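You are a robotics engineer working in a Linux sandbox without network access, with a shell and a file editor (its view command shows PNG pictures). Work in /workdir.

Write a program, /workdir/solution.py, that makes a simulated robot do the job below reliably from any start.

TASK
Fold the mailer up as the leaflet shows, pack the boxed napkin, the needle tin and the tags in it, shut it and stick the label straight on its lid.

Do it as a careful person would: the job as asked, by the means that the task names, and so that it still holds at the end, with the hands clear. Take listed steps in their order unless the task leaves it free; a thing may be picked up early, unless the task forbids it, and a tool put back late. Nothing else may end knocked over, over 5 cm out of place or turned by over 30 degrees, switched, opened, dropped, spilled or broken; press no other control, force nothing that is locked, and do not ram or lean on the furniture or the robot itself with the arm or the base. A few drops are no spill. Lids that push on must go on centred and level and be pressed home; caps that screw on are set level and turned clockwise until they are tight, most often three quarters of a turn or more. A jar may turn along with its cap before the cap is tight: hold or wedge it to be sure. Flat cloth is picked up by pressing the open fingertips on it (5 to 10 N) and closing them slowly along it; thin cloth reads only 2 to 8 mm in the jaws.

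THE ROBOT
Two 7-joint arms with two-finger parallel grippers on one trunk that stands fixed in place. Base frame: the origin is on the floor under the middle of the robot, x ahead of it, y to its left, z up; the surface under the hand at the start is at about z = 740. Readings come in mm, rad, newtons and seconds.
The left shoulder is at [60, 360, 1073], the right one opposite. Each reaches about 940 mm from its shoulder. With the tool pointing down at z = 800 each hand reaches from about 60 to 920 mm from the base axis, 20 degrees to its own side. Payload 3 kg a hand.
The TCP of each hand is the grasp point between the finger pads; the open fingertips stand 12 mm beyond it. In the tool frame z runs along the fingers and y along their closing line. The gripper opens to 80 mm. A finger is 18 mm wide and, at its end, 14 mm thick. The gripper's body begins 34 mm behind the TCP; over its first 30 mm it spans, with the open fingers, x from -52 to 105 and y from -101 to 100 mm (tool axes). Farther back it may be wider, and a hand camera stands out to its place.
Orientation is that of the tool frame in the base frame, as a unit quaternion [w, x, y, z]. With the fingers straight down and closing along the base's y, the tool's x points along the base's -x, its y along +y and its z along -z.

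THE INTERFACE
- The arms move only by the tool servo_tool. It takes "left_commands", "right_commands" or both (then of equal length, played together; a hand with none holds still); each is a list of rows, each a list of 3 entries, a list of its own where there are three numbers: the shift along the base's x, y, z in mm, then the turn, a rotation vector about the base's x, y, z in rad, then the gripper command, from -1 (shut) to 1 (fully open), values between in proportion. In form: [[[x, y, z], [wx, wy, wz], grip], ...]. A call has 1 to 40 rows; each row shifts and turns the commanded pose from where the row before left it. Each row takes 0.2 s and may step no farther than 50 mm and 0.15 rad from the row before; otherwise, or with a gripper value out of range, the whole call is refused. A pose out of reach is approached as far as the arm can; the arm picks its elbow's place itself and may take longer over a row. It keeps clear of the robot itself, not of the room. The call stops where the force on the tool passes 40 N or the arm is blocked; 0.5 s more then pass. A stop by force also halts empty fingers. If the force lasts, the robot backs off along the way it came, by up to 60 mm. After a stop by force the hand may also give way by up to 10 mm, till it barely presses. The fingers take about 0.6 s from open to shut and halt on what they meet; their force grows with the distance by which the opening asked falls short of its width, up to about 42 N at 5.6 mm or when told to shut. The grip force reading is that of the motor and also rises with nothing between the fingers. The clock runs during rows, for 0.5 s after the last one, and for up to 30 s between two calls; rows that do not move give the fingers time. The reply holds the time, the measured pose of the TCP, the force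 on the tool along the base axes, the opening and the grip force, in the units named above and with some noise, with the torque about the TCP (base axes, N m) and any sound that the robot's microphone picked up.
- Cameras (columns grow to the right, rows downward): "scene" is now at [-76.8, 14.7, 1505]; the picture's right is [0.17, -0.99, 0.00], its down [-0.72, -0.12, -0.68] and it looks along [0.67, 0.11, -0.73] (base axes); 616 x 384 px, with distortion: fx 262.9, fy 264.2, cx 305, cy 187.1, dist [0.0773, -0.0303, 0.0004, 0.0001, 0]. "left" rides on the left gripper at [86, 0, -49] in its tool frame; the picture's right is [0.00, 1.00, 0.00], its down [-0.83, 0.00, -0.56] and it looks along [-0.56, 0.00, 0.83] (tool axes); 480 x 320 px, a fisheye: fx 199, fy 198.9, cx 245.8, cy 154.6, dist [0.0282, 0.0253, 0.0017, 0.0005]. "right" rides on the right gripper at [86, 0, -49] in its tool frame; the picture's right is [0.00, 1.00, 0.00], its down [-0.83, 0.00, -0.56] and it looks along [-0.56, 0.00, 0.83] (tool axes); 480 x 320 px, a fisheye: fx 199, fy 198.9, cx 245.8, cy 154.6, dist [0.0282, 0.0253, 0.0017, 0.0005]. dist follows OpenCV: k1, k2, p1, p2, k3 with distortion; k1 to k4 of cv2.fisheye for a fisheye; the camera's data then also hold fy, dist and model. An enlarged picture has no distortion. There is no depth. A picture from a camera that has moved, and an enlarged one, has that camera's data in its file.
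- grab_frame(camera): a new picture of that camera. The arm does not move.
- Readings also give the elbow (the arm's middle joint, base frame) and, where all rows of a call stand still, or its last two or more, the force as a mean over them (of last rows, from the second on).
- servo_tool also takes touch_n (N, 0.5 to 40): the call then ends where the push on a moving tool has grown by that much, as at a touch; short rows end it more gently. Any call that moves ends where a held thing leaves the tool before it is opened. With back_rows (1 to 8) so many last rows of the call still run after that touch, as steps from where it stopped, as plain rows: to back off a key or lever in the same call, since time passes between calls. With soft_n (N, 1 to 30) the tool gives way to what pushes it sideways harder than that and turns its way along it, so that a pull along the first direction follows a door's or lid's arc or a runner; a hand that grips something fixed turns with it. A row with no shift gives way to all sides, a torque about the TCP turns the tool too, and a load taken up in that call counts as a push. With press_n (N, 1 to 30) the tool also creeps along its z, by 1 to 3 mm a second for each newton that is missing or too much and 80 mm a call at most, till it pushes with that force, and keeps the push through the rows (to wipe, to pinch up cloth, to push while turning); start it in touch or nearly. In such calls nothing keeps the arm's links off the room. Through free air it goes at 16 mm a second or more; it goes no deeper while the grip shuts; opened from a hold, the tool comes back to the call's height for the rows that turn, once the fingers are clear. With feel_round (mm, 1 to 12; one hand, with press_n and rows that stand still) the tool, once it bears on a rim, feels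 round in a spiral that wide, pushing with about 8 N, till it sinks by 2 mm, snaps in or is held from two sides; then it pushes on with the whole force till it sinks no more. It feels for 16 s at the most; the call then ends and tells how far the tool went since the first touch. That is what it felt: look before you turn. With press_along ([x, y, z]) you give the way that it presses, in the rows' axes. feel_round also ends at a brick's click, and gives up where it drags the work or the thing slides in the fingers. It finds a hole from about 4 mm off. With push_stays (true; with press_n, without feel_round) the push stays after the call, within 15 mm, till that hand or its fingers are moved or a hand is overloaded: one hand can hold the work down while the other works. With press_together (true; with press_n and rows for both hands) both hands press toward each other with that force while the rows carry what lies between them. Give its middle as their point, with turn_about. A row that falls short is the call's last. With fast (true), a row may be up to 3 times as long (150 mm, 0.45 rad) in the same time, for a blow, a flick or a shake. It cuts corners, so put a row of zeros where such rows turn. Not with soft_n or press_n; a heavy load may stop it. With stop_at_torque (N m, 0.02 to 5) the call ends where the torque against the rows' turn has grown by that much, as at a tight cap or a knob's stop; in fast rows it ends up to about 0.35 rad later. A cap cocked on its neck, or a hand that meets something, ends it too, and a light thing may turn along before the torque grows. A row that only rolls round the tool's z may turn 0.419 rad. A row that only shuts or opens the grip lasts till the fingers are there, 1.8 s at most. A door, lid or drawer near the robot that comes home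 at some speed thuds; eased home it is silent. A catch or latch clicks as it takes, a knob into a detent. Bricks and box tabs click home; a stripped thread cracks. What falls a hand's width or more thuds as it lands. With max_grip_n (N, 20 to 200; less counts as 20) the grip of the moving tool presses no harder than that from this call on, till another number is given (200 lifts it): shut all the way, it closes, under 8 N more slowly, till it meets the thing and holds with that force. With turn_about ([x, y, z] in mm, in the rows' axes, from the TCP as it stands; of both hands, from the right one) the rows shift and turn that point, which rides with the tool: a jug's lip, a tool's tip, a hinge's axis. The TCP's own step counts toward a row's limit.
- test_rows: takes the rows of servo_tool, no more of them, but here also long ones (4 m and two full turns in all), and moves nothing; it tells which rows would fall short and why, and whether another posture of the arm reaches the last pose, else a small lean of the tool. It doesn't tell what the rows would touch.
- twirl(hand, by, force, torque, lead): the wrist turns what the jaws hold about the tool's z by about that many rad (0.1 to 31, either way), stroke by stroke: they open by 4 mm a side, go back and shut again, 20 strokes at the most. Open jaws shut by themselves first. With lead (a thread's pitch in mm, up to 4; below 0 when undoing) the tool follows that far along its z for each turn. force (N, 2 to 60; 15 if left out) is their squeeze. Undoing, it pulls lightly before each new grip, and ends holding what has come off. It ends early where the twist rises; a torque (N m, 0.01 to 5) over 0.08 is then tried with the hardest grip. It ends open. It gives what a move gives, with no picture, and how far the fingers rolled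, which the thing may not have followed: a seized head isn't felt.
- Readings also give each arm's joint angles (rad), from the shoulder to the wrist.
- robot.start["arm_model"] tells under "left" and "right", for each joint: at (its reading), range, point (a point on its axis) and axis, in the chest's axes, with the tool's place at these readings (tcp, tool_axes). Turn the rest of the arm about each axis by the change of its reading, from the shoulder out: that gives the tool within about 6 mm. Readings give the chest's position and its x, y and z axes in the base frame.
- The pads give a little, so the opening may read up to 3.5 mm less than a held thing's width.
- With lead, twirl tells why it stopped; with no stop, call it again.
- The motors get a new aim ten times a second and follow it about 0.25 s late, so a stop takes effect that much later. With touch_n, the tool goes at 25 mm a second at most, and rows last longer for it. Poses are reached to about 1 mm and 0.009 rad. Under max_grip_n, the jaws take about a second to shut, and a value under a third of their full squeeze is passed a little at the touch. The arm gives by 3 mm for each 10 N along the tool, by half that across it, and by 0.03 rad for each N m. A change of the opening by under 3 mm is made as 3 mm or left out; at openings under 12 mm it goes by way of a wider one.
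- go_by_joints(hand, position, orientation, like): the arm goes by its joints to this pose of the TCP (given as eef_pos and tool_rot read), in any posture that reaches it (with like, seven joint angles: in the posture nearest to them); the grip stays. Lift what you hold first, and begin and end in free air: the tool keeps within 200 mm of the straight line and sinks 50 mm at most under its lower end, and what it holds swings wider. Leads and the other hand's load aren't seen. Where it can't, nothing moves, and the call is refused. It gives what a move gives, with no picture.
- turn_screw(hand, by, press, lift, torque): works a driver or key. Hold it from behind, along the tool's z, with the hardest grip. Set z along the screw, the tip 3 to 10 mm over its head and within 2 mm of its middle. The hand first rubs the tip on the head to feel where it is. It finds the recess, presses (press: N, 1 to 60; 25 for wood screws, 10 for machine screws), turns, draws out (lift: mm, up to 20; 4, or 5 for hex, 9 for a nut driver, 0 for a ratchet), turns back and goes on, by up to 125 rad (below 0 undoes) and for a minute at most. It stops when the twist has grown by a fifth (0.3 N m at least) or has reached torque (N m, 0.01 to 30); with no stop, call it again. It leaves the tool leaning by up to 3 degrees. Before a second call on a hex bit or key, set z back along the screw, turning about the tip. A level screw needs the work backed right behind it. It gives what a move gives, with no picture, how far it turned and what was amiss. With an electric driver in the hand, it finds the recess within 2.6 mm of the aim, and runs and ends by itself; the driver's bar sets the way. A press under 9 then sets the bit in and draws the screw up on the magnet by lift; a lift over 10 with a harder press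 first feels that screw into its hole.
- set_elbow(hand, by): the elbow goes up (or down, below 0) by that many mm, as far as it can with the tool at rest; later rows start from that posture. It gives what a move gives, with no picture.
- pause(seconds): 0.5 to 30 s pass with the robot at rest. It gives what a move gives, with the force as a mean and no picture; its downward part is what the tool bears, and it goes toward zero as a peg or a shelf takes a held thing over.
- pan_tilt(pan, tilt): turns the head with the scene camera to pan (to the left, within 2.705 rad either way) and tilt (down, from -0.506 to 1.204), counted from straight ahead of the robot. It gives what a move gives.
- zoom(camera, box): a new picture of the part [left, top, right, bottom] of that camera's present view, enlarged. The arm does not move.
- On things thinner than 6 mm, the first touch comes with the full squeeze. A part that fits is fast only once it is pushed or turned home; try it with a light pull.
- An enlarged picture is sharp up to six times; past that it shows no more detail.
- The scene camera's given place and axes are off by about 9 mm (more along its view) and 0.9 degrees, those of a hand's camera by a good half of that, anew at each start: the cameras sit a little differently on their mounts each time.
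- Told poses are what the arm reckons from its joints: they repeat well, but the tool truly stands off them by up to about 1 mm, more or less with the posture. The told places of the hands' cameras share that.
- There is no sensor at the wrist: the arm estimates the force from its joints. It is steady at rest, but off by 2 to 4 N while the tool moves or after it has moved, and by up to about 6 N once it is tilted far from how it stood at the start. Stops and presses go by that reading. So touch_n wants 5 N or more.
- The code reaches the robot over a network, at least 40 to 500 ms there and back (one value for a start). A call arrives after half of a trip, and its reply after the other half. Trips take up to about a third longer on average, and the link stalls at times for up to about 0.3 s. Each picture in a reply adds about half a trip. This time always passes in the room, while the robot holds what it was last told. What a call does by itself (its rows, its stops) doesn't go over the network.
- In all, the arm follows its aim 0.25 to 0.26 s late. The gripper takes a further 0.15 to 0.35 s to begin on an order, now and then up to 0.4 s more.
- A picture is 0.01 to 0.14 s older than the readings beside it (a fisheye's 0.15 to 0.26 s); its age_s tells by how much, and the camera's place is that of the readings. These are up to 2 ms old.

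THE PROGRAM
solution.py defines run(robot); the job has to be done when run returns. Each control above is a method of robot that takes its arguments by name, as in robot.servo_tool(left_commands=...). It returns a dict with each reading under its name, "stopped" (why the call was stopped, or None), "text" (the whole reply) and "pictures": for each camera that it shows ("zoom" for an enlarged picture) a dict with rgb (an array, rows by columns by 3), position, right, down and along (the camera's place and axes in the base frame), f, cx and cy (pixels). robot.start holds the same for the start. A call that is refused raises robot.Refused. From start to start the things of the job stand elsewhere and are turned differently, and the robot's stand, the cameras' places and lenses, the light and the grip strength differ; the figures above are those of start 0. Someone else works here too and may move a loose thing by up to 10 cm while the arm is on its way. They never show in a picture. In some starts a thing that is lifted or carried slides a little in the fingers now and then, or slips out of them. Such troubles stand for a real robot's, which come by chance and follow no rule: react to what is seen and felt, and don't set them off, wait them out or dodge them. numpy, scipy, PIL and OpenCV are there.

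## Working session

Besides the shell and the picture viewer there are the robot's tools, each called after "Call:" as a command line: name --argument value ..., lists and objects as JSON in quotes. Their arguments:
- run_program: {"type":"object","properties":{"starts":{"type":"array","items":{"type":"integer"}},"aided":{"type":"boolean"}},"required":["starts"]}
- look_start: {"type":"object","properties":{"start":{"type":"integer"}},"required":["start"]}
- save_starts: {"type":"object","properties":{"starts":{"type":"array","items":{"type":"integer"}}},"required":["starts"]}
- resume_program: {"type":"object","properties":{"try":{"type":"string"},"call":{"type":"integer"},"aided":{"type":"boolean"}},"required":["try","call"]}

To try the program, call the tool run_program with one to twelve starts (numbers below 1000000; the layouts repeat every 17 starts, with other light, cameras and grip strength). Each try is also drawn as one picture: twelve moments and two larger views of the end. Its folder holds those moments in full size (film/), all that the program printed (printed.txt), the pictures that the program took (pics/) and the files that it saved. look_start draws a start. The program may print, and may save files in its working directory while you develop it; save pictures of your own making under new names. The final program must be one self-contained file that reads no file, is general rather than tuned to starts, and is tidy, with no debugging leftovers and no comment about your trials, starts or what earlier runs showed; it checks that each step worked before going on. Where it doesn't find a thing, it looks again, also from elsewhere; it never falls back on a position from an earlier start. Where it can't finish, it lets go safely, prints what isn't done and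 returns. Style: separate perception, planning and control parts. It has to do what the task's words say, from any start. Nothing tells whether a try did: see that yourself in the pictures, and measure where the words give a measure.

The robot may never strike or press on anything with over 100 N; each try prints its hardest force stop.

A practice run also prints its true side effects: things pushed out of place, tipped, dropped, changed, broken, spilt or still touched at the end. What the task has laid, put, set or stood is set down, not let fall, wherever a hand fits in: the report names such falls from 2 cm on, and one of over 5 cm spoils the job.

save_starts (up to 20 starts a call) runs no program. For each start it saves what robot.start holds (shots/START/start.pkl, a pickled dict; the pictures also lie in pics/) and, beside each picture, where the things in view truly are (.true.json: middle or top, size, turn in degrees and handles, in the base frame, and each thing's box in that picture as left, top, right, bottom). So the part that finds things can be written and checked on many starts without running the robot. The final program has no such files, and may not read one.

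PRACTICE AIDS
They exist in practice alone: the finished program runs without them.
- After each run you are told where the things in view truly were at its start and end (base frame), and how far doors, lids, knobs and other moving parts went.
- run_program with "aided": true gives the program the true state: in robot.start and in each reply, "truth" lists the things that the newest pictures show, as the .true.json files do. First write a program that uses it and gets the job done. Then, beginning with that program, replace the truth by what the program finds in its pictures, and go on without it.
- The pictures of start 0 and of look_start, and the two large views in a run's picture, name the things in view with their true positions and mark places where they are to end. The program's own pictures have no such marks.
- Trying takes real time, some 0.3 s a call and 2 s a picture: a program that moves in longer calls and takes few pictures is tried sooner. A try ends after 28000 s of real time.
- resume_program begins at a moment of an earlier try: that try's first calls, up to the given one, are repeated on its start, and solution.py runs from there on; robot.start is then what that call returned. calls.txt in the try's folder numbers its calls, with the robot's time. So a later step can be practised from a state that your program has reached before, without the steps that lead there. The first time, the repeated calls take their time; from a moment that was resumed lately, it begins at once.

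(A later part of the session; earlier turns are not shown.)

```bash
cd /workdir && wc -l src/*.py && cat src/p7_job.py
```

```text
   255 src/p1_geometry.py
   327 src/p2_perception.py
   136 src/p3_planning.py
   430 src/p4_moves.py
   178 src/p5_planner.py
   154 src/p6_control.py
   573 src/p7_job.py
   237 src/p8_rest.py
    80 src/p9_run.py
  2370 total


# =============================================================================
# Control: the job
# =============================================================================

TRAVEL_HEIGHT = 175.0
PARKED = {"left": touching((420, 560, 280), tool(-90)), "right": touching((440, -330, 280), tool(-90))}
NEARBY = grid(np.arange(-120, 121, 8), np.arange(-120, 121, 8), np.arange(-30, 31, 5))
FOLD_SPREAD, FOUND, CLEAR = 7.0, 0.3, 0.48


class Eyes:
    """Takes the pictures."""

    def __init__(self, motion):
        self.motion = motion
        pictures = motion.robot.start["pictures"]
        self.cameras = {name: Camera(pictures[name]) for name in ("scene", *HANDS)}
        self.scene = View(self.cameras["scene"], pictures["scene"])

    def views(self, *names):
        self.motion.pause(0.5)
        views = [View(self.cameras[name], self.motion.call("grab_frame", camera=name)["pictures"][name])
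                 for name in names]
        if "scene" in names:
            self.scene = views[names.index("scene")]
        return views

    def enlarged(self, point, radius):
        """A new picture of the scene round a point."""
        rows, columns = self.scene.shape
        half = radius * self.scene.scale(point) * np.array([1.3, 0.85])
        middle = self.scene.project(point)
        box = np.clip([middle - half, middle + half], 0, (columns, rows)).ravel()
        picture = self.motion.call("zoom", camera="scene", box=[int(v) for v in box])["pictures"]["zoom"]
        return View(self.cameras["scene"], picture, self.scene)


class Bench:
    """What is known of the table, and the ways of looking and moving that all the steps share."""

    def __init__(self, robot):
        self.motion = Motion(robot)
        self.eyes = Eyes(self.motion)
        self.mailer, self.folds, self.seen_folds = None, {}, {}
        self.things, self.planner, self.fixed = {}, None, set()
        self.source = None

    # --- travelling ---

    def hover(self, poses, frame=None):
        """Bring hands over their poses and a hand with none out of the way."""
        motion = self.motion
        motion.frame = frame or self.mailer
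        motion.rise(HANDS, TRAVEL_HEIGHT)
        over = {hand: pose.raised(max(0, TRAVEL_HEIGHT - lowest(pose))) for hand, pose in poses.items()}
        apart = {hand: motion.frame.axes.T @ (0, -80 * side, 0) for hand, side in SIDES.items()}
        ends = {hand: motion.frame.local(BASE.place(pose)) for hand, pose in PARKED.items()}
        ends.update({hand: pose.shifted(*apart[hand] * (len(over) - 1)) for hand, pose in over.items()})
        if np.linalg.norm(motion.aim("left").position - motion.aim("right").position) < 330:
            motion.go({hand: motion.aim(hand).shifted(*apart[hand]) for hand in HANDS})
        gaps = {hand: np.linalg.norm(ends[hand].position - motion.aim(OTHER[hand]).position) for hand in HANDS}
        for hand in sorted(HANDS, key=gaps.get, reverse=True):
            if np.abs(ends[hand].position - motion.aim(hand).position).max() > 1 or not np.allclose(
                    ends[hand].axes, motion.aim(hand).axes, atol=0.01):
                motion.swing(hand, ends[hand])
        if over:
            motion.go(over)

    def approach(self, poses, gap):
        """Bring hands to a gap above their poses on the mailer, looking twice on the way."""
        for _ in range(3):
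            self.hover(poses)
            if self.see(*poses) > 25:
                continue
            self.motion.go({hand: pose.raised(gap + 25) for hand, pose in poses.items()}, step=25)
            if self.see(*poses, known=300) < 12:
                self.motion.go({hand: pose.raised(gap) for hand, pose in poses.items()}, step=12)
                return
        raise Trouble("the mailer does not stay where it was seen")

    # --- looking ---

    def _overview(self):
        """A view of the table that shows the blank and the order board, and their places in it."""
        self.hover({}, BASE)
        for head in (None, (0.0, 0.85), (0.3, 0.75)):
            if head:
                self.motion.call("pan_tilt", pan=head[0], tilt=head[1])
            scene, = self.eyes.views("scene")
            blank, board = find_blank(scene), find_board(scene)
            if blank and board:
                return scene, blank, board
        raise Trouble("the blank or the order board is not in sight")

    def survey(self):
        """Find the blank, calibrate the cameras on it and map the table."""
        scene, blank, board = self._overview()
        middle = blank.to_base((0, 50, 0))
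        views = [self.eyes.enlarged(middle, 300)]
        stations = [("left", spin, middle[:2] + shift, height) for spin, shift, height in (
            (-170, (-20, 120), 250), (-90, (-90, 0), 200), (-10, (-40, -70), 230))]
        stations += [("right", spin, np.minimum(middle[:2] + shift, (600, 150)), height) for spin, shift, height in (
            (0, (-30, -180), 240), (-90, (-110, -110), 200))]
        stations.append(("right", -150, np.minimum(board.frame.origin[:2] + (0, 110), (640, 50)), 260))
        for hand, spin, place, height in stations:
            self.hover({hand: touching((*place, height), tool(spin), 80)}, BASE)
            views += self.eyes.views(hand)
        rough = fit_mailer(views[1:4], blank, {}, reaches=(60, 40, 25))
        seen = fit_mailer(views, rough.frame, {}, calibrate=self.eyes.cameras.values(),
                          reaches=(55, 25, 14, 8, 5, 3, 3))
        board = find_board(scene)
        if seen.support < 500 or seen.misfit > 0.05 or board is None:
            raise Trouble("the views of the blank do not agree")
        self.mailer = seen.frame
        self.planner = Planner(self.motion.arms, Room(scene, [scene, *views], seen.frame, board), self.things)
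        label = Block(board.frame.moved(0, 50), LABEL_WIDTH, LABEL_LENGTH, FEEDER_TOP, FEEDER_TOP)
        self.things.update({"board": board, "label": label, "feeder": feeder_under(label)})
        close = [self.eyes.enlarged(board.frame.origin, 230), views[-1]]
        for name, size in ITEMS.items():
            anywhere = Block(board.frame.moved(0, -80), *size, BOARD_TOP, BOARD_TOP + ITEM_HEIGHT)
            self.things[name] = find_block(close, name, anywhere, span=150, turns=90)[0]

    def _loose(self):
        return {name: FOLD_SPREAD for name, angle in self.folds.items() if angle and name not in self.fixed}

    def see(self, *hands, known=0):
        """Look at the mailer, with more cameras and a wider search if need be. Gives how far off it was.

        Unless it has moved, its earlier place counts like so many known points of its outline.
        """
        views = self.eyes.views(*hands)
        seen = fit_mailer(views, self.mailer, self.folds, self._loose())
        if not seen.trusted or seen.support < 200 and seen.frame.offset(self.mailer) > 12:
            views = views + [self.eyes.enlarged(self.mailer.to_base((0, 40, 30)), 330)]
            seen = fit_mailer(views, self.mailer, self.folds, self._loose())
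        if not seen.trusted:
            seen = fit_mailer(views, search_mailer(views, self.folds, self.mailer + NEARBY), self.folds, self._loose())
        if not seen.trusted:
            seen = fit_mailer(views[-1:], seen.frame, self.folds, self._loose())
            if not seen.trusted or seen.support < 70:
                raise Trouble("the mailer does not look as it should")
        offset = seen.frame.offset(self.mailer)
        self.mailer = self.motion.frame = seen.frame.toward(self.mailer, (offset < 12) * known / (known + seen.support))
        self.seen_folds = seen.folds
        return offset

    def look_out(self, point, spin=-90.0, height=250.0):
        """The right hand's view of a spot from above."""
        shoulder = self.motion.arms["right"].shoulder[:2]
        way = point[:2] - (rz(spin) @ (0, 60, 0))[:2] - shoulder
        place = shoulder + unit(way) * np.clip(np.linalg.norm(way), 380, 690)
        self.hover({"right": touching((place[0], max(place[1], -430), height), tool(spin), 80)}, BASE)
        return self.eyes.views("right")

    def _spot(self, views, name, span):
        """Note where a thing shows outside the mailer: at its old place, or clearly better somewhere else."""
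        ignored = panels(self.mailer, self.folds, 10)
        near = find_block(views, name, self.things[name], ignored=ignored)
        block = find_block(views, name, self.things[name], span, 90 if name in ITEMS else 45, ignored)[0]
        far = find_block(views, name, resting(block, self.things["board"]) if name in ITEMS else block, ignored=ignored)
        if far[1] > max(CLEAR, near[1] + 0.15) or near[1] > FOUND:
            self.things[name] = (far if far[1] > max(CLEAR, near[1] + 0.15) else near)[0]
            return True
        return False

    def search(self, name):
        """Look for a thing, from more than one side if need be, and with it for the items round it."""
        for spin, span in ((-90, 130), (-150, 130), (-30, 320)):
            views = self.look_out(self.things[name].frame.origin, spin)
            if self._spot(views, name, span):
                for other in ITEMS.keys() & self.things.keys() - {name}:
                    self._spot(views, other, 110)
                return True
        return False

    def find_label(self):
        if not self.search("label"):
            raise Trouble("the label cannot be found")
        label = self.things["label"]
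        self.things["feeder"] = feeder_under(label)
        self.things["board"] = self.things["board"]._replace(frame=label.frame.moved(0, -50))

    def still_there(self, name, refine=True):
        """Look at a thing with the right hand, and note its exact place if it has not moved."""
        thing = self.things[name]
        block, score = find_block(self.eyes.views("right"), name, thing)
        along, across, _ = np.abs(thing.frame.to_local(block.frame.origin)) - 3 * refine
        if score > FOUND and refine:
            self.things[name], self.motion.frame = block, block.frame
        return score > FOUND and along < 4 + thing.length / 15 and across < 7

    def likeliest(self, views, panel, angles):
        """The first of the panel's angles that fits the views best."""
        return max(angles, key=lambda angle: agreement(views, self.mailer, {**self.folds, panel: angle}))

    def confirm(self, stages):
        """Check that panels look more like the first of their stages, the folded one, than like the last."""
        self.motion.rise(HANDS, TRAVEL_HEIGHT)
        views = self.eyes.views(*HANDS)
        for panel, angles in stages.items():
            if self.likeliest(views, panel, (angles[0], angles[-1])) != angles[0]:
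                raise Trouble(f"the {panel} is not folded")

    def reassess(self, stages):
        """After a mishap, find the mailer again, and the stages that its panels are at."""
        self.hover({})
        views = [self.eyes.enlarged(self.mailer.to_base((0, 40, 30)), 330)]
        self.hover({"left": touching((-90, 30, 260), tool(-90))})
        views += self.eyes.views("left")
        for _ in range(2):
            self.mailer = search_mailer(views, self.folds, self.mailer + NEARBY)
            self.mailer = fit_mailer(views, self.mailer, self.folds).frame
            for panel, angles in stages.items():
                self.folds[panel] = self.likeliest(views, panel, angles)

    # --- touching and sliding ---

    def touch_table(self, poses):
        """Ease fingertips from above onto the table. Gives each hand's height at which they just clear it."""
        motion = self.motion
        motion.go({hand: pose.raised(3) for hand, pose in poses.items()}, step=4)
        motion.go({hand: pose.raised(-2.2) for hand, pose in poses.items()}, step=1.5)

        def heights():
            return {hand: motion.where(hand, (0, 0, 0))[2] - pose.position[2] for hand, pose in poses.items()}

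        floors = {hand: np.clip(height, -0.8, 2.5) for hand, height in heights().items()}
        motion.go({hand: [pose.raised(floors[hand] + gap) for gap in (1.5, 1)] for hand, pose in poses.items()},
                  step=1.5)
        return {hand: 2 * floors[hand] + 1.7 - height for hand, height in heights().items()}

    def bear_down(self, hand, pose, against=(0, 0, 0), force=20.0):
        """Press from just above a pose, braced in a direction. The arm's give has to be offset toward its shoulder."""
        motion = self.motion
        shoulder = unit(motion.frame.to_local(motion.arms[hand].shoulder) * (1, 1, 0))
        down = np.array([0, 0, -1.0]) + 0.33 * shoulder + 0.28 * np.array(against)
        motion.go({hand: pose.raised(3)}, step=4)
        idle = motion.force(hand)[2]
        motion.go({hand: [pose, pose.shifted(*6 * down)]}, step=1.5)
        more = np.clip((force - (motion.force(hand)[2] - idle)) / 2.6, 0, 7)
        if more > 1:
            motion.go({hand: pose.shifted(*(6 + more) * down)}, step=1.5)

    def pinch(self, hand):
        self.motion.grip(hand, 0)
        if self.motion.width(hand) < 0.8:
            raise Trouble("the fingers missed the card")

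    def let_go(self, hand, width=40.0):
        self.motion.grip(hand, width)
        self.motion.go({hand: self.motion.aim(hand).drawn_back(45)}, step=20)

    def withdraw(self):
        """Let go of the card and lift the hands clear. A thing that is being carried stays in the hand."""
        motion = self.motion
        motion.go({hand: motion.aim(hand).shifted(*motion.lag(hand)) for hand in HANDS}, step=3, slack=np.inf)
        for hand in HANDS:
            if lowest(motion.aim(hand)) < 140 and not (hand == "right" and self.source):
                squeezing = motion.aim(hand).width < motion.width(hand) - 0.8
                self.let_go(hand, motion.width(hand) + 16 * squeezing)
        motion.rise(HANDS, TRAVEL_HEIGHT, step=12)

    def pick(self):
        """Note where the right hand has taken a thing."""
        self.source = self.motion.aims["right"], self.motion.joints("right")

    def put_back(self):
        """Set what the right hand carries down where it was taken."""
        motion, (pose, joints) = self.motion, self.source
        motion.frame, self.source = BASE, None
        motion.swing("right", BASE.local(pose).raised(150), joints)
        motion.go({"right": BASE.local(pose).raised(2)}, step=8)
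        self.let_go("right", motion.width("right") + 14)

    def slide(self, hands, goal, step=15.0):
        """Move the mailer with the hands that have it."""
        motion, start = self.motion, self.mailer
        way = [start.toward(goal, share) for share in np.linspace(0, 1, 8)[1:]]
        motion.go({hand: [start.local(frame.place(motion.aim(hand))) for frame in way] for hand in hands},
                  step=step, turn_step=0.06)
        self.mailer = motion.frame = goal

    def take_hold(self, hand, pose):
        self.approach({hand: pose}, 45)
        self.motion.go({hand: pose}, step=15)
        self.pinch(hand)

    def bring(self, task):
        """Slide the mailer to where the task is best done."""
        goal = self.planner.placement(task, self.folds, self.mailer)
        if goal is self.mailer:
            return
        if handles(self.folds):
            hand, pose = self.planner.carrier(self.mailer, goal, handles(self.folds))
            self.take_hold(hand, pose)
            self.slide([hand], goal)
            self.let_go(hand, pose.width)
        else:
            poses = self.planner.cage(self.mailer, goal)
            self.approach(poses, 10)
            heights = self.touch_table(poses)
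            self.motion.go({hand: pose.raised(heights[hand] + 0.4) for hand, pose in poses.items()}, step=1)
            self.slide(HANDS, goal, step=8)
            self.motion.rise(HANDS, TRAVEL_HEIGHT)
            self.see(*HANDS)
            if self.mailer.offset(goal) > 25:
                raise Trouble("the blank did not follow the hands")


class Folding:
    """Folds the blank into an open box."""

    WORK = Frame(500, 210, -90)

    def __init__(self, bench):
        self.bench, self.motion, self.folds = bench, bench.motion, bench.folds
        self.done = set()

    def _feel_edge(self, hand, flap):
        """Set the fingertips on the table and against a flat flap's edge. Gives their height and the flap as felt."""
        motion = self.motion
        height = self.bench.touch_table({hand: flap.at_edge(0, -8, 0)})[hand]
        motion.go({hand: flap.at_edge(0, -3.5, height)}, step=1.5)
        for push in (3, 5, 7, 9):
            motion.go({hand: flap.at_edge(0, push, height)}, step=1)
            lag = motion.lag(hand) @ flap.outward
            if lag > 2.5:
                break
        return height, flap.shifted(np.clip(push - lag - 0.3, -4, 6))

    def _lift(self, crease):
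        """Raise a flat flap by friction on its edge, in two strokes, and get the fingers behind it."""
        motion, hand = self.motion, crease.hand
        for push in (5.3, 6.5, 7.5):
            height, flap = self._feel_edge(hand, crease.flap)
            for top in (28, 50):
                motion.go({hand: flap.at_edge(0, push, height)}, step=1)
                motion.go({hand: flap.stroke(top, push, height)}, step=8)
                motion.go({hand: [flap.off_edge(angle) for angle in np.linspace(top, 6, 4)]}, step=15)
                if top < 50:
                    motion.go({hand: [flap.at_edge(0, -8, height), flap.at_edge(0, -3.5, height)]}, step=2)
            motion.go({hand: crease._replace(flap=flap).sweep()}, step=8)
            if self.bench.likeliest(self.bench.eyes.views(hand), crease.panel, (0, 75)):
                return
            motion.go({hand: [flap.off_edge(angle) for angle in (75, 55, 35, 15)] + [flap.at_edge(0, -9, 10)]}, step=12)
            self.bench.see(*HANDS)
        raise Trouble(f"the {crease.panel} would not lift")

    def _fold_over(self, crease):
        self._lift(crease)
        self.motion.go({crease.hand: crease.over()}, step=8)
        self.folds[crease.panel] = crease.rest

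    def _begin(self, crease, task):
        self.bench.bring(task)
        self.bench.approach(crease.ready(), 10)
        self.bench.bear_down(OTHER[crease.hand], crease.hold, crease.flap.outward)
        self._fold_over(crease)

    def _single(self, panel, task, seconds):
        crease = CREASES[panel]
        self._begin(crease, task)
        self.motion.pause(seconds)
        self.motion.go({crease.hand: crease.release()}, step=10)

    def left_inner_wall(self):
        self._single("left inner", crease_task(self.WORK, "left inner", "right inner"), 5)

    def right_inner_wall(self):
        self._single("right inner", crease_task(self.WORK, "left inner", "right inner"), 5)

    def wings(self):
        motion, right, left = self.motion, CREASES["right wing"], CREASES["left wing"]
        self._begin(right, crease_task(self.WORK, "right wing", "left wing"))
        motion.go({"right": right.pressed(5, 8)}, step=2)
        self.folds["right wing"] = 175
        motion.go({"left": [motion.aim("left").raised(15), left.flap.at_edge(0, -8, 60), left.flap.at_edge(0, -9, 12)]})
        self.bench.see("left", known=150)
        self._fold_over(left)
        motion.pause(12)
        motion.go({"left": left.release(), "right": right.release()}, step=10)
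        self.folds["right wing"] = right.rest

    def tuck_flap(self):
        self._single("tuck", crease_task(Frame(490, 210, -35), "tuck"), 8)

    def _take_wing(self):
        """The left hand pinches its wing. Gives the angles that the back wall and the lid are at."""
        motion, start = self.motion, (self.folds.get("back", 0), self.folds.get("lid", 0))
        motion.rise(["left"], 120)
        motion.swing("left", on_wing(*start, -72, 125))
        motion.go({"left": on_wing(*start, -72, 85, 50)})
        self.bench.see("left", known=150)
        motion.go({"left": on_wing(*start, -72, 32, 50)}, step=20)
        motion.go({"left": on_wing(*start, -74, 22, 50)}, step=1)
        self.bench.pinch("left")
        return start

    def front_and_back(self):
        """The right hand folds the front wall and pins it while the left one folds back wall and lid into a Z."""
        motion, front = self.motion, CREASES["front"]
        if self.folds.get("back", 0) < 30:
            self._begin(front, back_task())
            motion.go({"right": front.pressed(4, 6).shifted(y=-4)}, step=2)
            self.folds["front"] = 154
            motion.go({"left": wing_path(self._take_wing(), (22, 0), (35, -45), (65, -72))}, step=4, turn_step=0.05)
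            motion.go({"left": wing_path((65, -72), (34, -42))}, step=6)
            motion.go({"right": front.release()}, step=6)
            start = 34, -42
        else:
            self.bench.approach({"right": FRONT_STOP.pose(-14, 12, 30)}, 10)
            start = self._take_wing()
        motion.go({"right": [FRONT_STOP.pose(-14, 11, 30), FRONT_STOP.pose(-2.5, 11, 30)]}, step=3)
        motion.go({"left": wing_path(start, (95, -98), (130, -122), (162, -146))}, step=4, turn_step=0.05, slack=20)
        for further in (6, 11, 15, 19):
            if motion.force("left")[1] < 18:
                motion.go({"left": on_wing(162, -146).shifted(y=-further)}, step=1.5, slack=25)
        motion.pause(12)
        motion.go({"left": on_wing(162, -146)}, step=3, slack=25)
        motion.go({"left": wing_path((162, -146), (130, -122), (100, -92))}, step=6, turn_step=0.05)
        self.bench.let_go("left")
        motion.go({"right": FRONT_STOP.pose(-20, 12, 30)})
        self.folds.update({"front": 90, "back": 85, "lid": -88, "left wing": 90})
        self.folds.update({f"{hand} {end} ear": -20 for hand in HANDS for end in ("front", "back")})

    def _ears(self, hand):
        """One hand folds both ears of its side while the other holds the far inner wall."""
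        bench, motion, holder = self.bench, self.motion, OTHER[hand]
        ears = [ear for ear in (Ear(hand, "back"), Ear(hand, "front"))
                if ear.panel not in self.done or self.folds[ear.panel] < 0]
        if not ears:
            return
        goal = bench.planner.placement(ears_task(hand), self.folds, bench.mailer)
        bench.take_hold(holder, on_inner_wall(holder, width=50))
        bench.slide([holder], goal)
        motion.go({holder: [on_inner_wall(holder, lean) for lean in (6, 12)]}, step=3, turn_step=0.07)
        motion.swing(hand, ears[0].ready().raised(120))
        motion.go({hand: ears[0].ready().raised(100)})
        bench.see(hand)
        for ear in ears:
            if self.folds[ear.wall] > 86:
                motion.go({hand: ear.leaning_out()}, step=10)
            motion.go({hand: ear.ready().raised(110)})
            motion.go({hand: ear.ready()}, step=20)
            motion.go({hand: ear.close_in()}, step=5)
            motion.go({hand: ear.quarter()}, turn_step=0.1)
            motion.go({hand: ear.over()}, step=4, slack=8)
            motion.pause(6)
            motion.go({hand: ear.release()}, step=10)
            motion.rise([hand], 150)
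            self.folds.update({ear.panel: 92, ear.wall: ear.wall_rest})
            self.done.add(ear.panel)
        motion.go({holder: on_inner_wall(holder)}, step=3, turn_step=0.07)
        bench.let_go(holder)

    def right_ears(self):
        self._ears("right")

    def left_ears(self):
        self._ears("left")

    def _draw_back_wall(self, hand, back, lid):
        """Draw the back wall upright by a wing, so that its ears lie under the wall tops."""
        motion = self.motion
        grip = on_wing(back, lid, SIDES[hand] * 73, 36, 50, spin=0)
        motion.go({hand: [grip.raised(75), grip]}, step=20)
        self.bench.pinch(hand)
        upright = motion.aim(hand).shifted(y=-65 * cos(back), z=2)
        motion.go({hand: [upright.shifted(y=-3), upright.shifted(y=2)]}, step=2)

    def _raise_wall(self, hand, side):
        """Crease the outer wall by its inner wall, and let it spring back half way."""
        motion = self.motion
        motion.go({hand: [side.lift(0, 0, 50).raised(110), side.lift(0, 0, 50)]}, step=20)
        self.bench.pinch(hand)
        motion.go({hand: side.raising()[:4]}, step=5, turn_step=0.07, slack=9)
        motion.go({hand: side.raising()[4:]}, step=5, turn_step=0.07)
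        self.folds.update({hand + " outer": 48, hand + " inner": 15})
        motion.pause(8)
        motion.go({hand: [side.lift(72, -15), side.lift(54, 0)]}, step=5, turn_step=0.06)
        motion.go({hand: [side.lift(54, 0, width) for width in (20, 40, 40, 40)] + [side.lift(54, 0, 40, 85)]}, step=15)

    def _roll_in(self, hand, side):
        """Bring the inner wall down over the ears, with a finger on either side of the double wall."""
        motion = self.motion
        if self.folds[hand + " outer"] > 80:
            motion.go({hand: [side.straddling()[0].raised(60), *side.straddling()]}, step=6)
        elif self.folds[hand + " inner"] > 40:
            motion.go({hand: side.regaining()}, step=6)
        else:
            motion.go({hand: side.behind()}, step=20)
            motion.go({hand: side.rolling()}, step=6)
            motion.go({hand: side.straddling()}, step=4)
        self.folds.update({hand + " outer": 51, hand + " top": 40, hand + " inner": 62})
        motion.go({hand: side.squeezing()})

    def _press_tab(self, hand, side):
        """Squeeze the inner wall flat on the ears, rocking its tab over the slot, and press it down with the palm."""
        motion = self.motion
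        for lean in (-2, -5, -1, -6):
            motion.go({hand: side.palm(75, lean, 0)}, step=1, turn_step=0.02)
            motion.grip(hand, 4)
            if motion.width(hand) < 11.5:
                break
        motion.grip(hand, 8)
        for height in (70, 67, 64, 61, 58, 56, 54, 52):
            if np.linalg.norm(motion.force(hand)) < 31:
                motion.go({hand: side.palm(height, -3, 8)}, step=1, slack=22)
        motion.pause(3)
        motion.go({hand: side.palm(70, -2, 8)}, step=2)

    def _change_hold(self, hand, side):
        """The other hand goes over from the front wall to the back one."""
        motion, holder = self.motion, OTHER[hand]
        self.bench.let_go(holder)
        motion.go({holder: [motion.aim(holder).shifted(x=-40 * side.side, z=60),
                            touching((-135 * side.side, 60, 160), tool(), 50)]}, step=25)
        motion.grip(hand, 15)
        self._draw_back_wall(holder, 80, -88)

    def _lock(self, hand, side):
        """Press the tab till it clicks.

        The wall's top catches on an end wall that leans in, and on the ear of one that leans far out.
        So before each press the other hand eases its end wall along y, or changes its hold.
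        """
        motion, holder, clicks = self.motion, OTHER[hand], self.motion.clicks
        for ease in (-2.5, -2.5, 3.5) if "back" in self.bench.fixed else (-2.5, None, 3.5, -5):
            if ease:
                motion.go({holder: motion.aim(holder).shifted(y=ease)}, step=1)
            else:
                self._change_hold(hand, side)
            self._press_tab(hand, side)
            if motion.clicks > clicks:
                return

    def _side(self, hand):
        """One hand locks its wall while the other holds the front wall."""
        bench, motion, side, holder = self.bench, self.motion, Side(hand), OTHER[hand]
        clicks, stood = motion.clicks, self.folds.get(hand + " outer", 0) > 80
        bench.bring(side_task(hand))
        bench.approach({hand: side.lift(0, 0, 50).raised(60), holder: side.front_hold(80, 50).drawn_back(60)}, 0)
        motion.go({holder: side.front_hold(80, 50)}, step=20)
        motion.go({holder: [side.front_hold(*way) for way in ((83, 30), (86, 20), (88, 10), (91, 0))]}, step=2)
        bench.pinch(holder)
        motion.go({holder: side.front_hold().raised(-3)}, step=2)
        self.folds["front"] = 90
        if self.folds["back"] < 80:
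            self._draw_back_wall(hand, bench.seen_folds["back"], bench.seen_folds["lid"])
            motion.go({hand: motion.aim(hand).shifted(y=4)}, step=2)
            bench.let_go(hand)
            motion.rise([hand], 140)
            self.folds["back"] = 84
        if self.folds.get(hand + " outer", 0) < 25:
            self._raise_wall(hand, side)
        self._roll_in(hand, side)
        self._lock(hand, side)
        motion.go({hand: [side.palm(72, 0, 26)] * 3 + [side.palm(150, 0, 26).shifted(x=3 * side.side)]}, step=15)
        bench.let_go(holder)
        if motion.clicks == clicks and not stood:
            raise Trouble("the tab has not clicked")
        bench.confirm({hand + " outer": (89.5, 51)})
        locked = ["front", "back", *(f"{hand} {part}" for part in ("outer", "top", "inner", "front ear", "back ear"))]
        self.folds.update(dict.fromkeys(locked, 89.5))
        bench.fixed.update(locked)

    def left_side(self):
        self._side("left")

    def right_side(self):
        self._side("right")
```

```bash
cd /workdir && cat src/p4_moves.py
```

```text
# =============================================================================
# Planning: the ways of the hands round the card, in the mailer's frame
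# =============================================================================

SIDES = {"left": -1, "right": 1}
OTHER = {"left": "right", "right": "left"}


class Task(NamedTuple):
    """A piece of work: where the mailer best lies for it, the hands' key poses and the spots that need the table."""

    nominal: Frame
    poses: list
    borne: list = ()


def between(points, count):
    """Evenly spaced points along each leg of a polyline, without its start."""
    points = np.array(points, float)
    return [a + (b - a) * k / count for a, b in zip(points, points[1:]) for k in range(1, count + 1)]


class Flap:
    """Fingertip poses round a flap that lies flat, by the angle to which it is lifted about its crease."""

    def __init__(self, crease, heading, length, width):
        self.crease, self.axes = np.array([*crease, 0.0]), rz(heading + 90)
        self.heading, self.length, self.width = heading, length, width
        self.outward = -self.axes[:, 1]

    def pose(self, inward, height, lean, part=(-FINGER_HALF, 0, TIP[2])):
        return touching(self.crease + self.axes @ (0, inward, height), self.axes @ tool(0, 0, -lean), self.width, part)

    def shifted(self, inward):
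        return Flap((self.crease - inward * self.outward)[:2], self.heading, self.length, self.width)

    def _edge(self, angle):
        return -self.length * cos(angle) - 1.5 * sin(angle), 1.5 - 1.5 * cos(angle) + self.length * sin(angle)

    def at_edge(self, angle, push, height):
        """The fingertips' side against the flap's edge."""
        inward, up = self._edge(angle)
        return self.pose(inward + push, up + height, -1.5)

    def stroke(self, top, push, height):
        """Up to an angle. The push along the flap keeps its crease on the table."""
        return [self.at_edge(angle, push * np.interp(angle, (0, 25, 38, 50), (1, 1.25, 1.15, 0.7)), height)
                for angle in np.linspace(0, top, top // 4)[1:]]

    def off_edge(self, angle):
        return self.pose(-(self.length + 8) * cos(angle), (self.length + 8) * sin(angle), -1.5)

    def under(self, angle, lean, push):
        """The fingers reaching down past the edge, which slides on them."""
        inward, up = self._edge(angle)
        return self.pose(inward + push + 18 * sin(lean), max(up - 18 * cos(lean), 1 + 17.4 * sin(lean)), lean)

    def on_face(self, angle, radius, lean):
        """The fingertips against the flap's outer face."""
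        off = 1.5 + FINGER_HALF * abs(sin(angle + lean))
        inward, up = -radius * cos(angle) - off * sin(angle), 1.5 + radius * sin(angle) - off * cos(angle)
        return self.pose(inward, up, lean, TIP)


class Crease(NamedTuple):
    """How one hand folds a flap past its place, so that it springs back to rest, while the other holds the card."""

    panel: str
    hand: str
    flap: Flap
    hold: Pose
    end: float
    rest: float
    radius: float
    leans: tuple

    def ready(self):
        return {self.hand: self.flap.at_edge(0, -9, 0), OTHER[self.hand]: self.hold}

    def sweep(self):
        ways = [(20, -6)] + [(angle, 0.5) for angle in range(20, 77, 5)]
        return [self.flap.under(angle, self.leans[0], push) for angle, push in ways]

    def over(self):
        return [self.flap.on_face(angle, np.interp(angle, (80, 130), (self.flap.length - 18, self.radius)),
                                  np.interp(angle, (80, 125), self.leans))
                for angle in np.linspace(80, self.end, int((self.end - 80) / 7) + 2)]

    def pressed(self, beyond, depth):
        return self.flap.on_face(self.end + beyond, self.radius, self.leans[1]).raised(-depth)

    def release(self):
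        return [self.flap.on_face(angle, self.radius + 2, self.leans[1])
                for angle in np.linspace(self.end - 20, self.rest - 18, 5)]

    def task(self, nominal):
        poses = [(self.hand, pose) for pose in (self.ready()[self.hand], self.sweep()[-1], self.over()[-1])]
        spots = [pose.position + pose.axes @ (0, side * (pose.width / 2 + 7), 12)
                 for pose in self.ready().values() for side in (-1, 1)]
        return Task(nominal, poses + [(OTHER[self.hand], self.hold)], spots)


def holding(x, y, axes, width):
    return standing((x, y, Mailer.CARD), axes, width)


CREASES = {crease.panel: crease for crease in (
    Crease("left inner", "left", Flap((-158, 0), 180, 65.5, 44), holding(55, 0, tool(90, 25), 50),
           end=170, rest=90, radius=42, leans=(0, 0)),
    Crease("right inner", "right", Flap((158, 0), 0, 65.5, 44), holding(-15, 0, tool(-90, -8), 50),
           end=170, rest=90, radius=42, leans=(0, 20)),
    Crease("right wing", "right", Flap((77, 175), 0, 56.4, 2), holding(-45, 175, tool(-90, -25), 40),
           end=170, rest=95, radius=38, leans=(0, 25)),
    Crease("left wing", "left", Flap((-77, 175), 180, 56.4, 2), holding(45, 175, tool(90, 25), 2),
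           end=170, rest=95, radius=38, leans=(0, 25)),
    Crease("tuck", "left", Flap((0, 216.4), 90, 60, 44), holding(0, 138, tool(0, 0, -25), 50),
           end=122, rest=67, radius=40, leans=(22, 25)),
    Crease("front", "right", Flap((0, -51.5), -90, 65, 44), holding(0, 38, tool(-180, 0, 25), 50),
           end=150, rest=88, radius=46, leans=(22, 28)))}
FRONT_STOP = Flap((-25, -51.5), -90, 65, 44)


def in_corner(sx, sy, axes, slack=3.0):
    """Shut fingers on the table in the notch between an ear and an outer wall of the flat blank."""
    face = grid(np.linspace(-FINGER_HALF, FINGER_HALF, 5), np.linspace(-14, 14, 5), [TIP[2]]) @ axes.T
    floor = face[:, 2].min()
    extent = (face[face[:, 2] < floor + 2, :2] * (sx, sy)).min(0)
    return Pose(np.array([*((np.array([132.4, 52.5]) + slack - extent) * (sx, sy)), -floor]), axes, 0.0)


def on_inner_wall(hand, lean=0.0, width=0.0):
    """A pinch on the upright inner wall of the hand's side, while the outer wall lies flat."""
    side = SIDES[hand]
    point = side * (159.5 + 34.5 * sin(lean)), 0, 1.5 + 34.5 * cos(lean) - lean / 3
    return touching(point, tool(0, side * lean), width)


def handles(folds):
    """The hands and open poses by which the mailer can be held, as far as it is folded."""
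    if folds.get("left outer"):
        return [(hand, touching((0, -51.5, 53), tool(spin), 24.0)) for hand in HANDS for spin in (-90, 90)]
    return [(hand, on_inner_wall(hand, width=50.0)) for hand in HANDS if folds.get(hand + " inner")]


def on_wing(back, lid, x=-77.0, height=22.0, width=0.0, spin=-180):
    """A pinch on a folded wing, which steers the lid and the back wall by their angles."""
    hinge = np.array([x, 51.5 + 65 * cos(back), 1.5 + 65 * sin(back)])
    return Pose(hinge + rx(back + lid) @ (0, 50, height), rx(back + lid) @ tool(spin), width)


def wing_path(*angles):
    return [on_wing(back, lid) for back, lid in between(angles, 6)]


class Ear:
    """One finger wipes an ear of an upright wall inward, and then presses it onto that wall."""

    RADIUS = 32.0

    def __init__(self, hand, end):
        self.sx, self.sy = SIDES[hand], 1 if end == "back" else -1
        self.panel, self.wall, self.wall_rest = f"{hand} {end} ear", end, 69 if end == "back" else 76
        self.width = 62.0 if end == "back" else 32.0
        self.crease = np.array([self.sx * 85, self.sy * 51.5, 0])

    def _point(self, angle, radius, off):
        """The finger rises as the ear crosses the tab's slot, and lifts it so that it does not catch there."""
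        height = np.interp(angle, (55, 115, 176), (32, 45, 38))
        return self.crease + (self.sx, self.sy, 0) * (rz(-angle) @ (radius, off, 0)) + (0, 0, height)

    def wipe(self, angle, off=1.5, width=None):
        width = width or (self.width if self.sy > 0 else np.interp(angle, (60, 90), (16, self.width)))
        return touching(self._point(angle, self.RADIUS, off - width / 2), tool(self.sx * self.sy * (90 - angle)), width)

    def press(self, angle):
        radius = self.RADIUS - np.interp(angle, (90, 130, 172), (FINGER_HALF, 4, 2))
        point = self._point(angle, radius, 1.5) - (self.sx * self.width / 2, self.sy * FINGER_HALF, 0)
        return touching(point, tool(), self.width)

    def leaning_out(self):
        """Tip an upright wall outward first, or its ear would scrape along the floor."""
        return [touching((self.sx * 35, self.sy * y, z), tool(), self.width)
                for y, z in ((25, 110), (25, 45), (40, 45), *[(60, 45)] * 12, (30, 45), (30, 110))]

    def ready(self):
        return self.wipe(0, 50, 76)

    def close_in(self):
        ways = (42, 68), (34, 62), (26, 46), (18, 32)
        return [self.wipe(0, off, max(width, self.width)) for off, width in ways] + [self.wipe(0, 10), self.wipe(0)]

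    def quarter(self):
        return [self.wipe(angle) for angle in range(10, 91, 10)]

    def over(self):
        return [self.press(angle) for angle in (90, *range(90, 180, 8))] + [self.press(176).shifted(y=self.sy * 7)]

    def release(self):
        return [self.press(angle) for angle in range(170, 89, -20)]


class Side:
    """Raising an outer wall, rolling its inner wall in over the ears and pressing the tab home."""

    def __init__(self, hand):
        self.side = SIDES[hand]

    def lift(self, angle, lean, width=0.0, reach=36.0):
        """A pinch on the inner wall, with the outer wall at the angle."""
        x, z = 88.2 + 72.1 * cos(angle) - reach * sin(lean), 1.5 + 72.1 * sin(angle) + reach * cos(lean)
        return touching((self.side * x, 22, z), tool(0, -self.side * lean), width)

    def outer_finger(self, x, z, width, lean=0.0):
        return touching((self.side * x, 6, z), tool(0, self.side * lean), width, (0, -self.side * width / 2, TIP[2]))

    def palm(self, z, lean, width):
        return touching((self.side * 84, 6, z), tool(0, self.side * lean), width, (0, 0, -34))

    def front_hold(self, angle=91.0, width=0.0):
        """The other hand's pinch on the front wall."""
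        tilt = rx(90 - angle)
        point = (0, -51.5, 1.5) + tilt @ (-self.side * 48, 0, 44.5)
        return touching(point, tilt @ tool(self.side * 90, -self.side * 34), width)

    def raising(self):
        return [self.lift(angle, min(0, (40 - angle) * 0.6)) for angle in range(8, 89, 8)]

    def _inner_finger(self, x, z):
        return self.outer_finger(x + FINGER_THICK + 62, z, 62)

    def behind(self):
        return [self._inner_finger(165, 140), self._inner_finger(165, 98)]

    def rolling(self):
        return [self._inner_finger(x, z) for x, z in ((110, 100), (60, 100), (42, 92), (32, 78))]

    def straddling(self):
        return [self.outer_finger(31 + FINGER_THICK + width, z, width)
                for z, width in ((60, 62), (50, 52), (40, 46), (29, 45))]

    def regaining(self):
        """Straddling a wall that has been rolled in before and has sprung back."""
        return [self.outer_finger(*way) for way in ((200, 120, 62, 35), (200, 38, 62, 35), (91, 45, 62, 35),
                                                    (91, 42, 56, 18), (90, 29, 45, 2))]

    def squeezing(self):
        return [self.outer_finger(90, 29, width, 2) for width in (45, 40, 35, 30, 25, 20, 15, 15)]


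def round_lid(angle, radius, edge, lean=0.0):
    """The back (1) or front (-1) edge of the shut fingertips about the lid's hinge. Angle 0 is straight back."""
    return touching((0, 51.5 + radius * cos(angle), 66.5 + radius * sin(angle)), tool(-90, 0, lean), 0.0,
                    (0, FINGER_THICK * edge, TIP[2]))


def on_lid(z):
    """The hand's flank on the lid's front, with the fingers before the box."""
    return touching((0, -56, z), tool(-90, 0, -2), 0.0, (0, 25, -34))


LID_LIFTING = [round_lid(angle, radius, -1) for angle, radius in ((16, 150), (18, 125), (23, 106))]
LID_FOLDING = [round_lid(angle, np.interp(angle, (23, 90, 140), (106, 104, 103)), np.interp(angle, (75, 125), (-1, 1)))
               for angle in np.linspace(23, 160, 22)[1:]]
LID_RETURN = [round_lid(angle, 105, 1) for angle in (150, 135, 120, 105)] + [round_lid(105, 150, 1)]
LID_TUCKING = [round_lid(angle, radius, 1, lean) for angle, radius, lean in (
    (112, 150, 0), (116, 120, 0), (122, 100, 0), (128, 90, 0), (140, 90, 0), (150, 90, 0), (160, 90, -5),
    (170, 90, -10), (177, 91, -10), (178, 106, -6))]
WALL_HOLD = touching((89.7, 0, 68), tool(90, 35), 66.0, (-1, 0, TIP[2]))


class Grip(NamedTuple):
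    """A way to take an item, in its own frame: where along it, the hand's spin, and its lean about the closing line."""

    item: Block
    offset: float
    spin: float
    lean: float = 0.0

    DEPTH = 6.0

    @property
    def span(self):
        return self.item.width if self.spin % 180 else self.item.length

    def at(self, height, width):
        point = self.offset, 0, height + FINGER_HALF * abs(sin(self.lean)) / 2
        return touching(point, tool(self.spin) @ ry(self.lean), width)

    def around(self, room=20.0):
        return self.at(max(self.item.bottom + self.DEPTH, BOARD_TOP + 2.5), self.span + room)

    def in_box(self, level, turned):
        """Over the stack of items. The hand's body has to stay above the walls."""
        grip = self._replace(offset=-self.offset, spin=self.spin + 180) if turned else self
        return grip.at(max(24, Mailer.CARD + level * ITEM_HEIGHT + self.DEPTH + 1), 0.0)


def grips(item, offsets, leans=(0,)):
    if item.length > 80:
        return [Grip(item, *way) for way in itertools.product(offsets, (-90, 90), leans)]
    return [Grip(item, 0, *way) for way in itertools.product((-90, 90, 0, 180), leans)]


class Shift(NamedTuple):
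    """A way to move an item to a better spot: the hand's first and last pose in its frame, and whether it grips."""

    cost: float
    start: Pose
    end: Pose
    gripped: bool
    goal: Frame


def pushing(item, heading, distance, spin, lean_along, lean_across):
    """Shut fingers behind an item, and where they have pushed it by the distance."""
    behind = (item.width if heading % 180 else item.length) / 2 + FINGER_THICK
    axes = rz(heading) @ tool(spin, lean_along, lean_across)
    height = BOARD_TOP + 2.5 + np.abs(axes[2, :2]) @ (FINGER_HALF, FINGER_THICK)
    return [touching(rz(heading) @ (x - behind, 0, height), axes, 0.0) for x in (-10, distance)]


LABEL_PLACE = np.array([20.0, 1.5, LID_TOP])


class LabelGrip(NamedTuple):
    """A nearly level hand that pinches a label's free end and bends it upward.

    The hand comes askew by the slant, and the middle of its pads is at x and y on the label.
    """

    slant: float
    x: float
    y: float = -30.0

    @property
    def slope(self):
        return np.interp(abs(self.slant), (0, 25, 45, 60), (30, 33, 40, 46))

    @property
    def hang(self):
        return self.slope + 7 * cos(self.slope)

    def _at(self, point, width):
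        axes = max((rx(-self.slope) @ rz(self.slant) @ tool(spin, 0, -90) for spin in (90, -90)),
                   key=lambda axes: axes[2, 0])
        return touching(point + np.array([self.x, 0, 0]), axes, width, (0, 0, 5))

    def at_feeder(self, y, z, width=0.0):
        return self._at((0, self.y + y, FEEDER_TOP + z), width)

    def taking(self):
        return [self.at_feeder(*way) for way in ((-40, 130, 36), (-35, 4, 36), (0, 3, 36), (10, 130))]

    def _round_far_edge(self, angle, chord):
        return LABEL_PLACE + (0, LABEL_LENGTH / 2 - 1, 0) + rx(-angle) @ (0, chord * (self.y - LABEL_LENGTH / 2), 0)

    def held(self, height):
        """The pose with the label's far edge at the height over its place."""
        return self._at(self._round_far_edge(self.hang, 1.0), 0.0).raised(height)

    def held_plane(self, height):
        """The middle and the axes of the label in that pose."""
        axes = rx(-self.hang)
        return self._round_far_edge(self.hang, 1.0) + (0, 0, height) - self.y * axes[:, 1], axes

    def landing(self):
        """The pads circle the far edge, so that the label settles on the lid from there."""
        return [self._at(self._round_far_edge(angle, chord), 0.0)
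                for angle, chord in zip(np.linspace(self.hang, 19, 5), np.linspace(1, 0.95, 5))]

    def loosed(self, width, back=0.0):
        """The last pose of the landing, with the upper finger raised."""
        return self.landing()[-1].opened(width).shifted(*rx(-self.slope) @ (0, 0, width / 2) - (0, back, 0))

    def laying(self):
        return [self.held(110), self.landing()[-1], self.loosed(12, 55)]

    def slipped(self, label):
        """The grip, given the frame in which the label shows in its plane."""
        x, y, _ = label.to_local(BASE.to_base((self.x, self.y, 0)))
        return LabelGrip(self.slant - label.yaw, x, y)

    def watch(self):
        """The other hand's camera facing the held label, clear of this hand."""
        return touching(LABEL_PLACE + rz(self.slant) @ (0, 145, 175), rz(self.slant) @ tool(90, -30, 25), 0.0, CAMERA)

    def pin(self, z):
        """The other hand's fingertips on the label's far end."""
        return standing(LABEL_PLACE + (0, 28, z), rz(self.slant) @ tool(0, 0, 38))


def dabs():
    """Presses all over the label, in its own frame. The lid gives a little toward its front."""
    return [touching((x, y, LID_TOP + z), tool(), 0.0) for y in (30, 15, 0, -15, -30) for x in (-12, 12)
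            for z in (3, y / 25 - 6, y / 25 - 6, y / 25 - 6, 3)]


def crease_task(nominal, *panels):
    tasks = [CREASES[panel].task(nominal) for panel in panels]
    return Task(nominal, sum((task.poses for task in tasks), []), sum((task.borne for task in tasks), []))


def back_task():
    front = CREASES["front"].task(Frame(500, 220, -35))
    wing = [("left", on_wing(*angles)) for angles in ((0, 0), (65, -72), (160, -145))]
    return front._replace(poses=front.poses + wing + [("right", FRONT_STOP.pose(-14, 12, 30))])


def ears_task(hand):
    poses = [(hand, pose) for ear in (Ear(hand, "back"), Ear(hand, "front"))
             for pose in (ear.ready(), ear.wipe(90), ear.press(176))]
    nominal = Frame(500, 215, -65) if hand == "right" else Frame(500, 230, -105)
    return Task(nominal, poses + [(OTHER[hand], on_inner_wall(OTHER[hand], 12))], [(0, 0, 0)])


def side_task(hand):
    side = Side(hand)
    poses = side.lift(0, 0, 50), side.raising()[-1], side.behind()[-1], side.palm(55, -5, 8)
    return Task(Frame(530, 210, -90), [(hand, pose) for pose in poses] + [(OTHER[hand], side.front_hold(82, 50))],
                grid((-88, 88), (-35,), (0,)))


def box_task(label_grip):
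    """Packing, shutting and labelling. The box is turned so that the hand with the label can come to it."""
    poses = [("left", pose) for pose in (LID_LIFTING[0], LID_TUCKING[-2], on_lid(63), label_grip.pin(0))]
    poses += [("right", WALL_HOLD), ("right", touching((20, 0, 24), tool(90), 55))]
    yaw = -90 + np.clip(label_grip.slant, -30, 15) - label_grip.slant
    return Task(Frame(540, 200, yaw), poses, grid((-88, 88), (-45,), (0,)))
```

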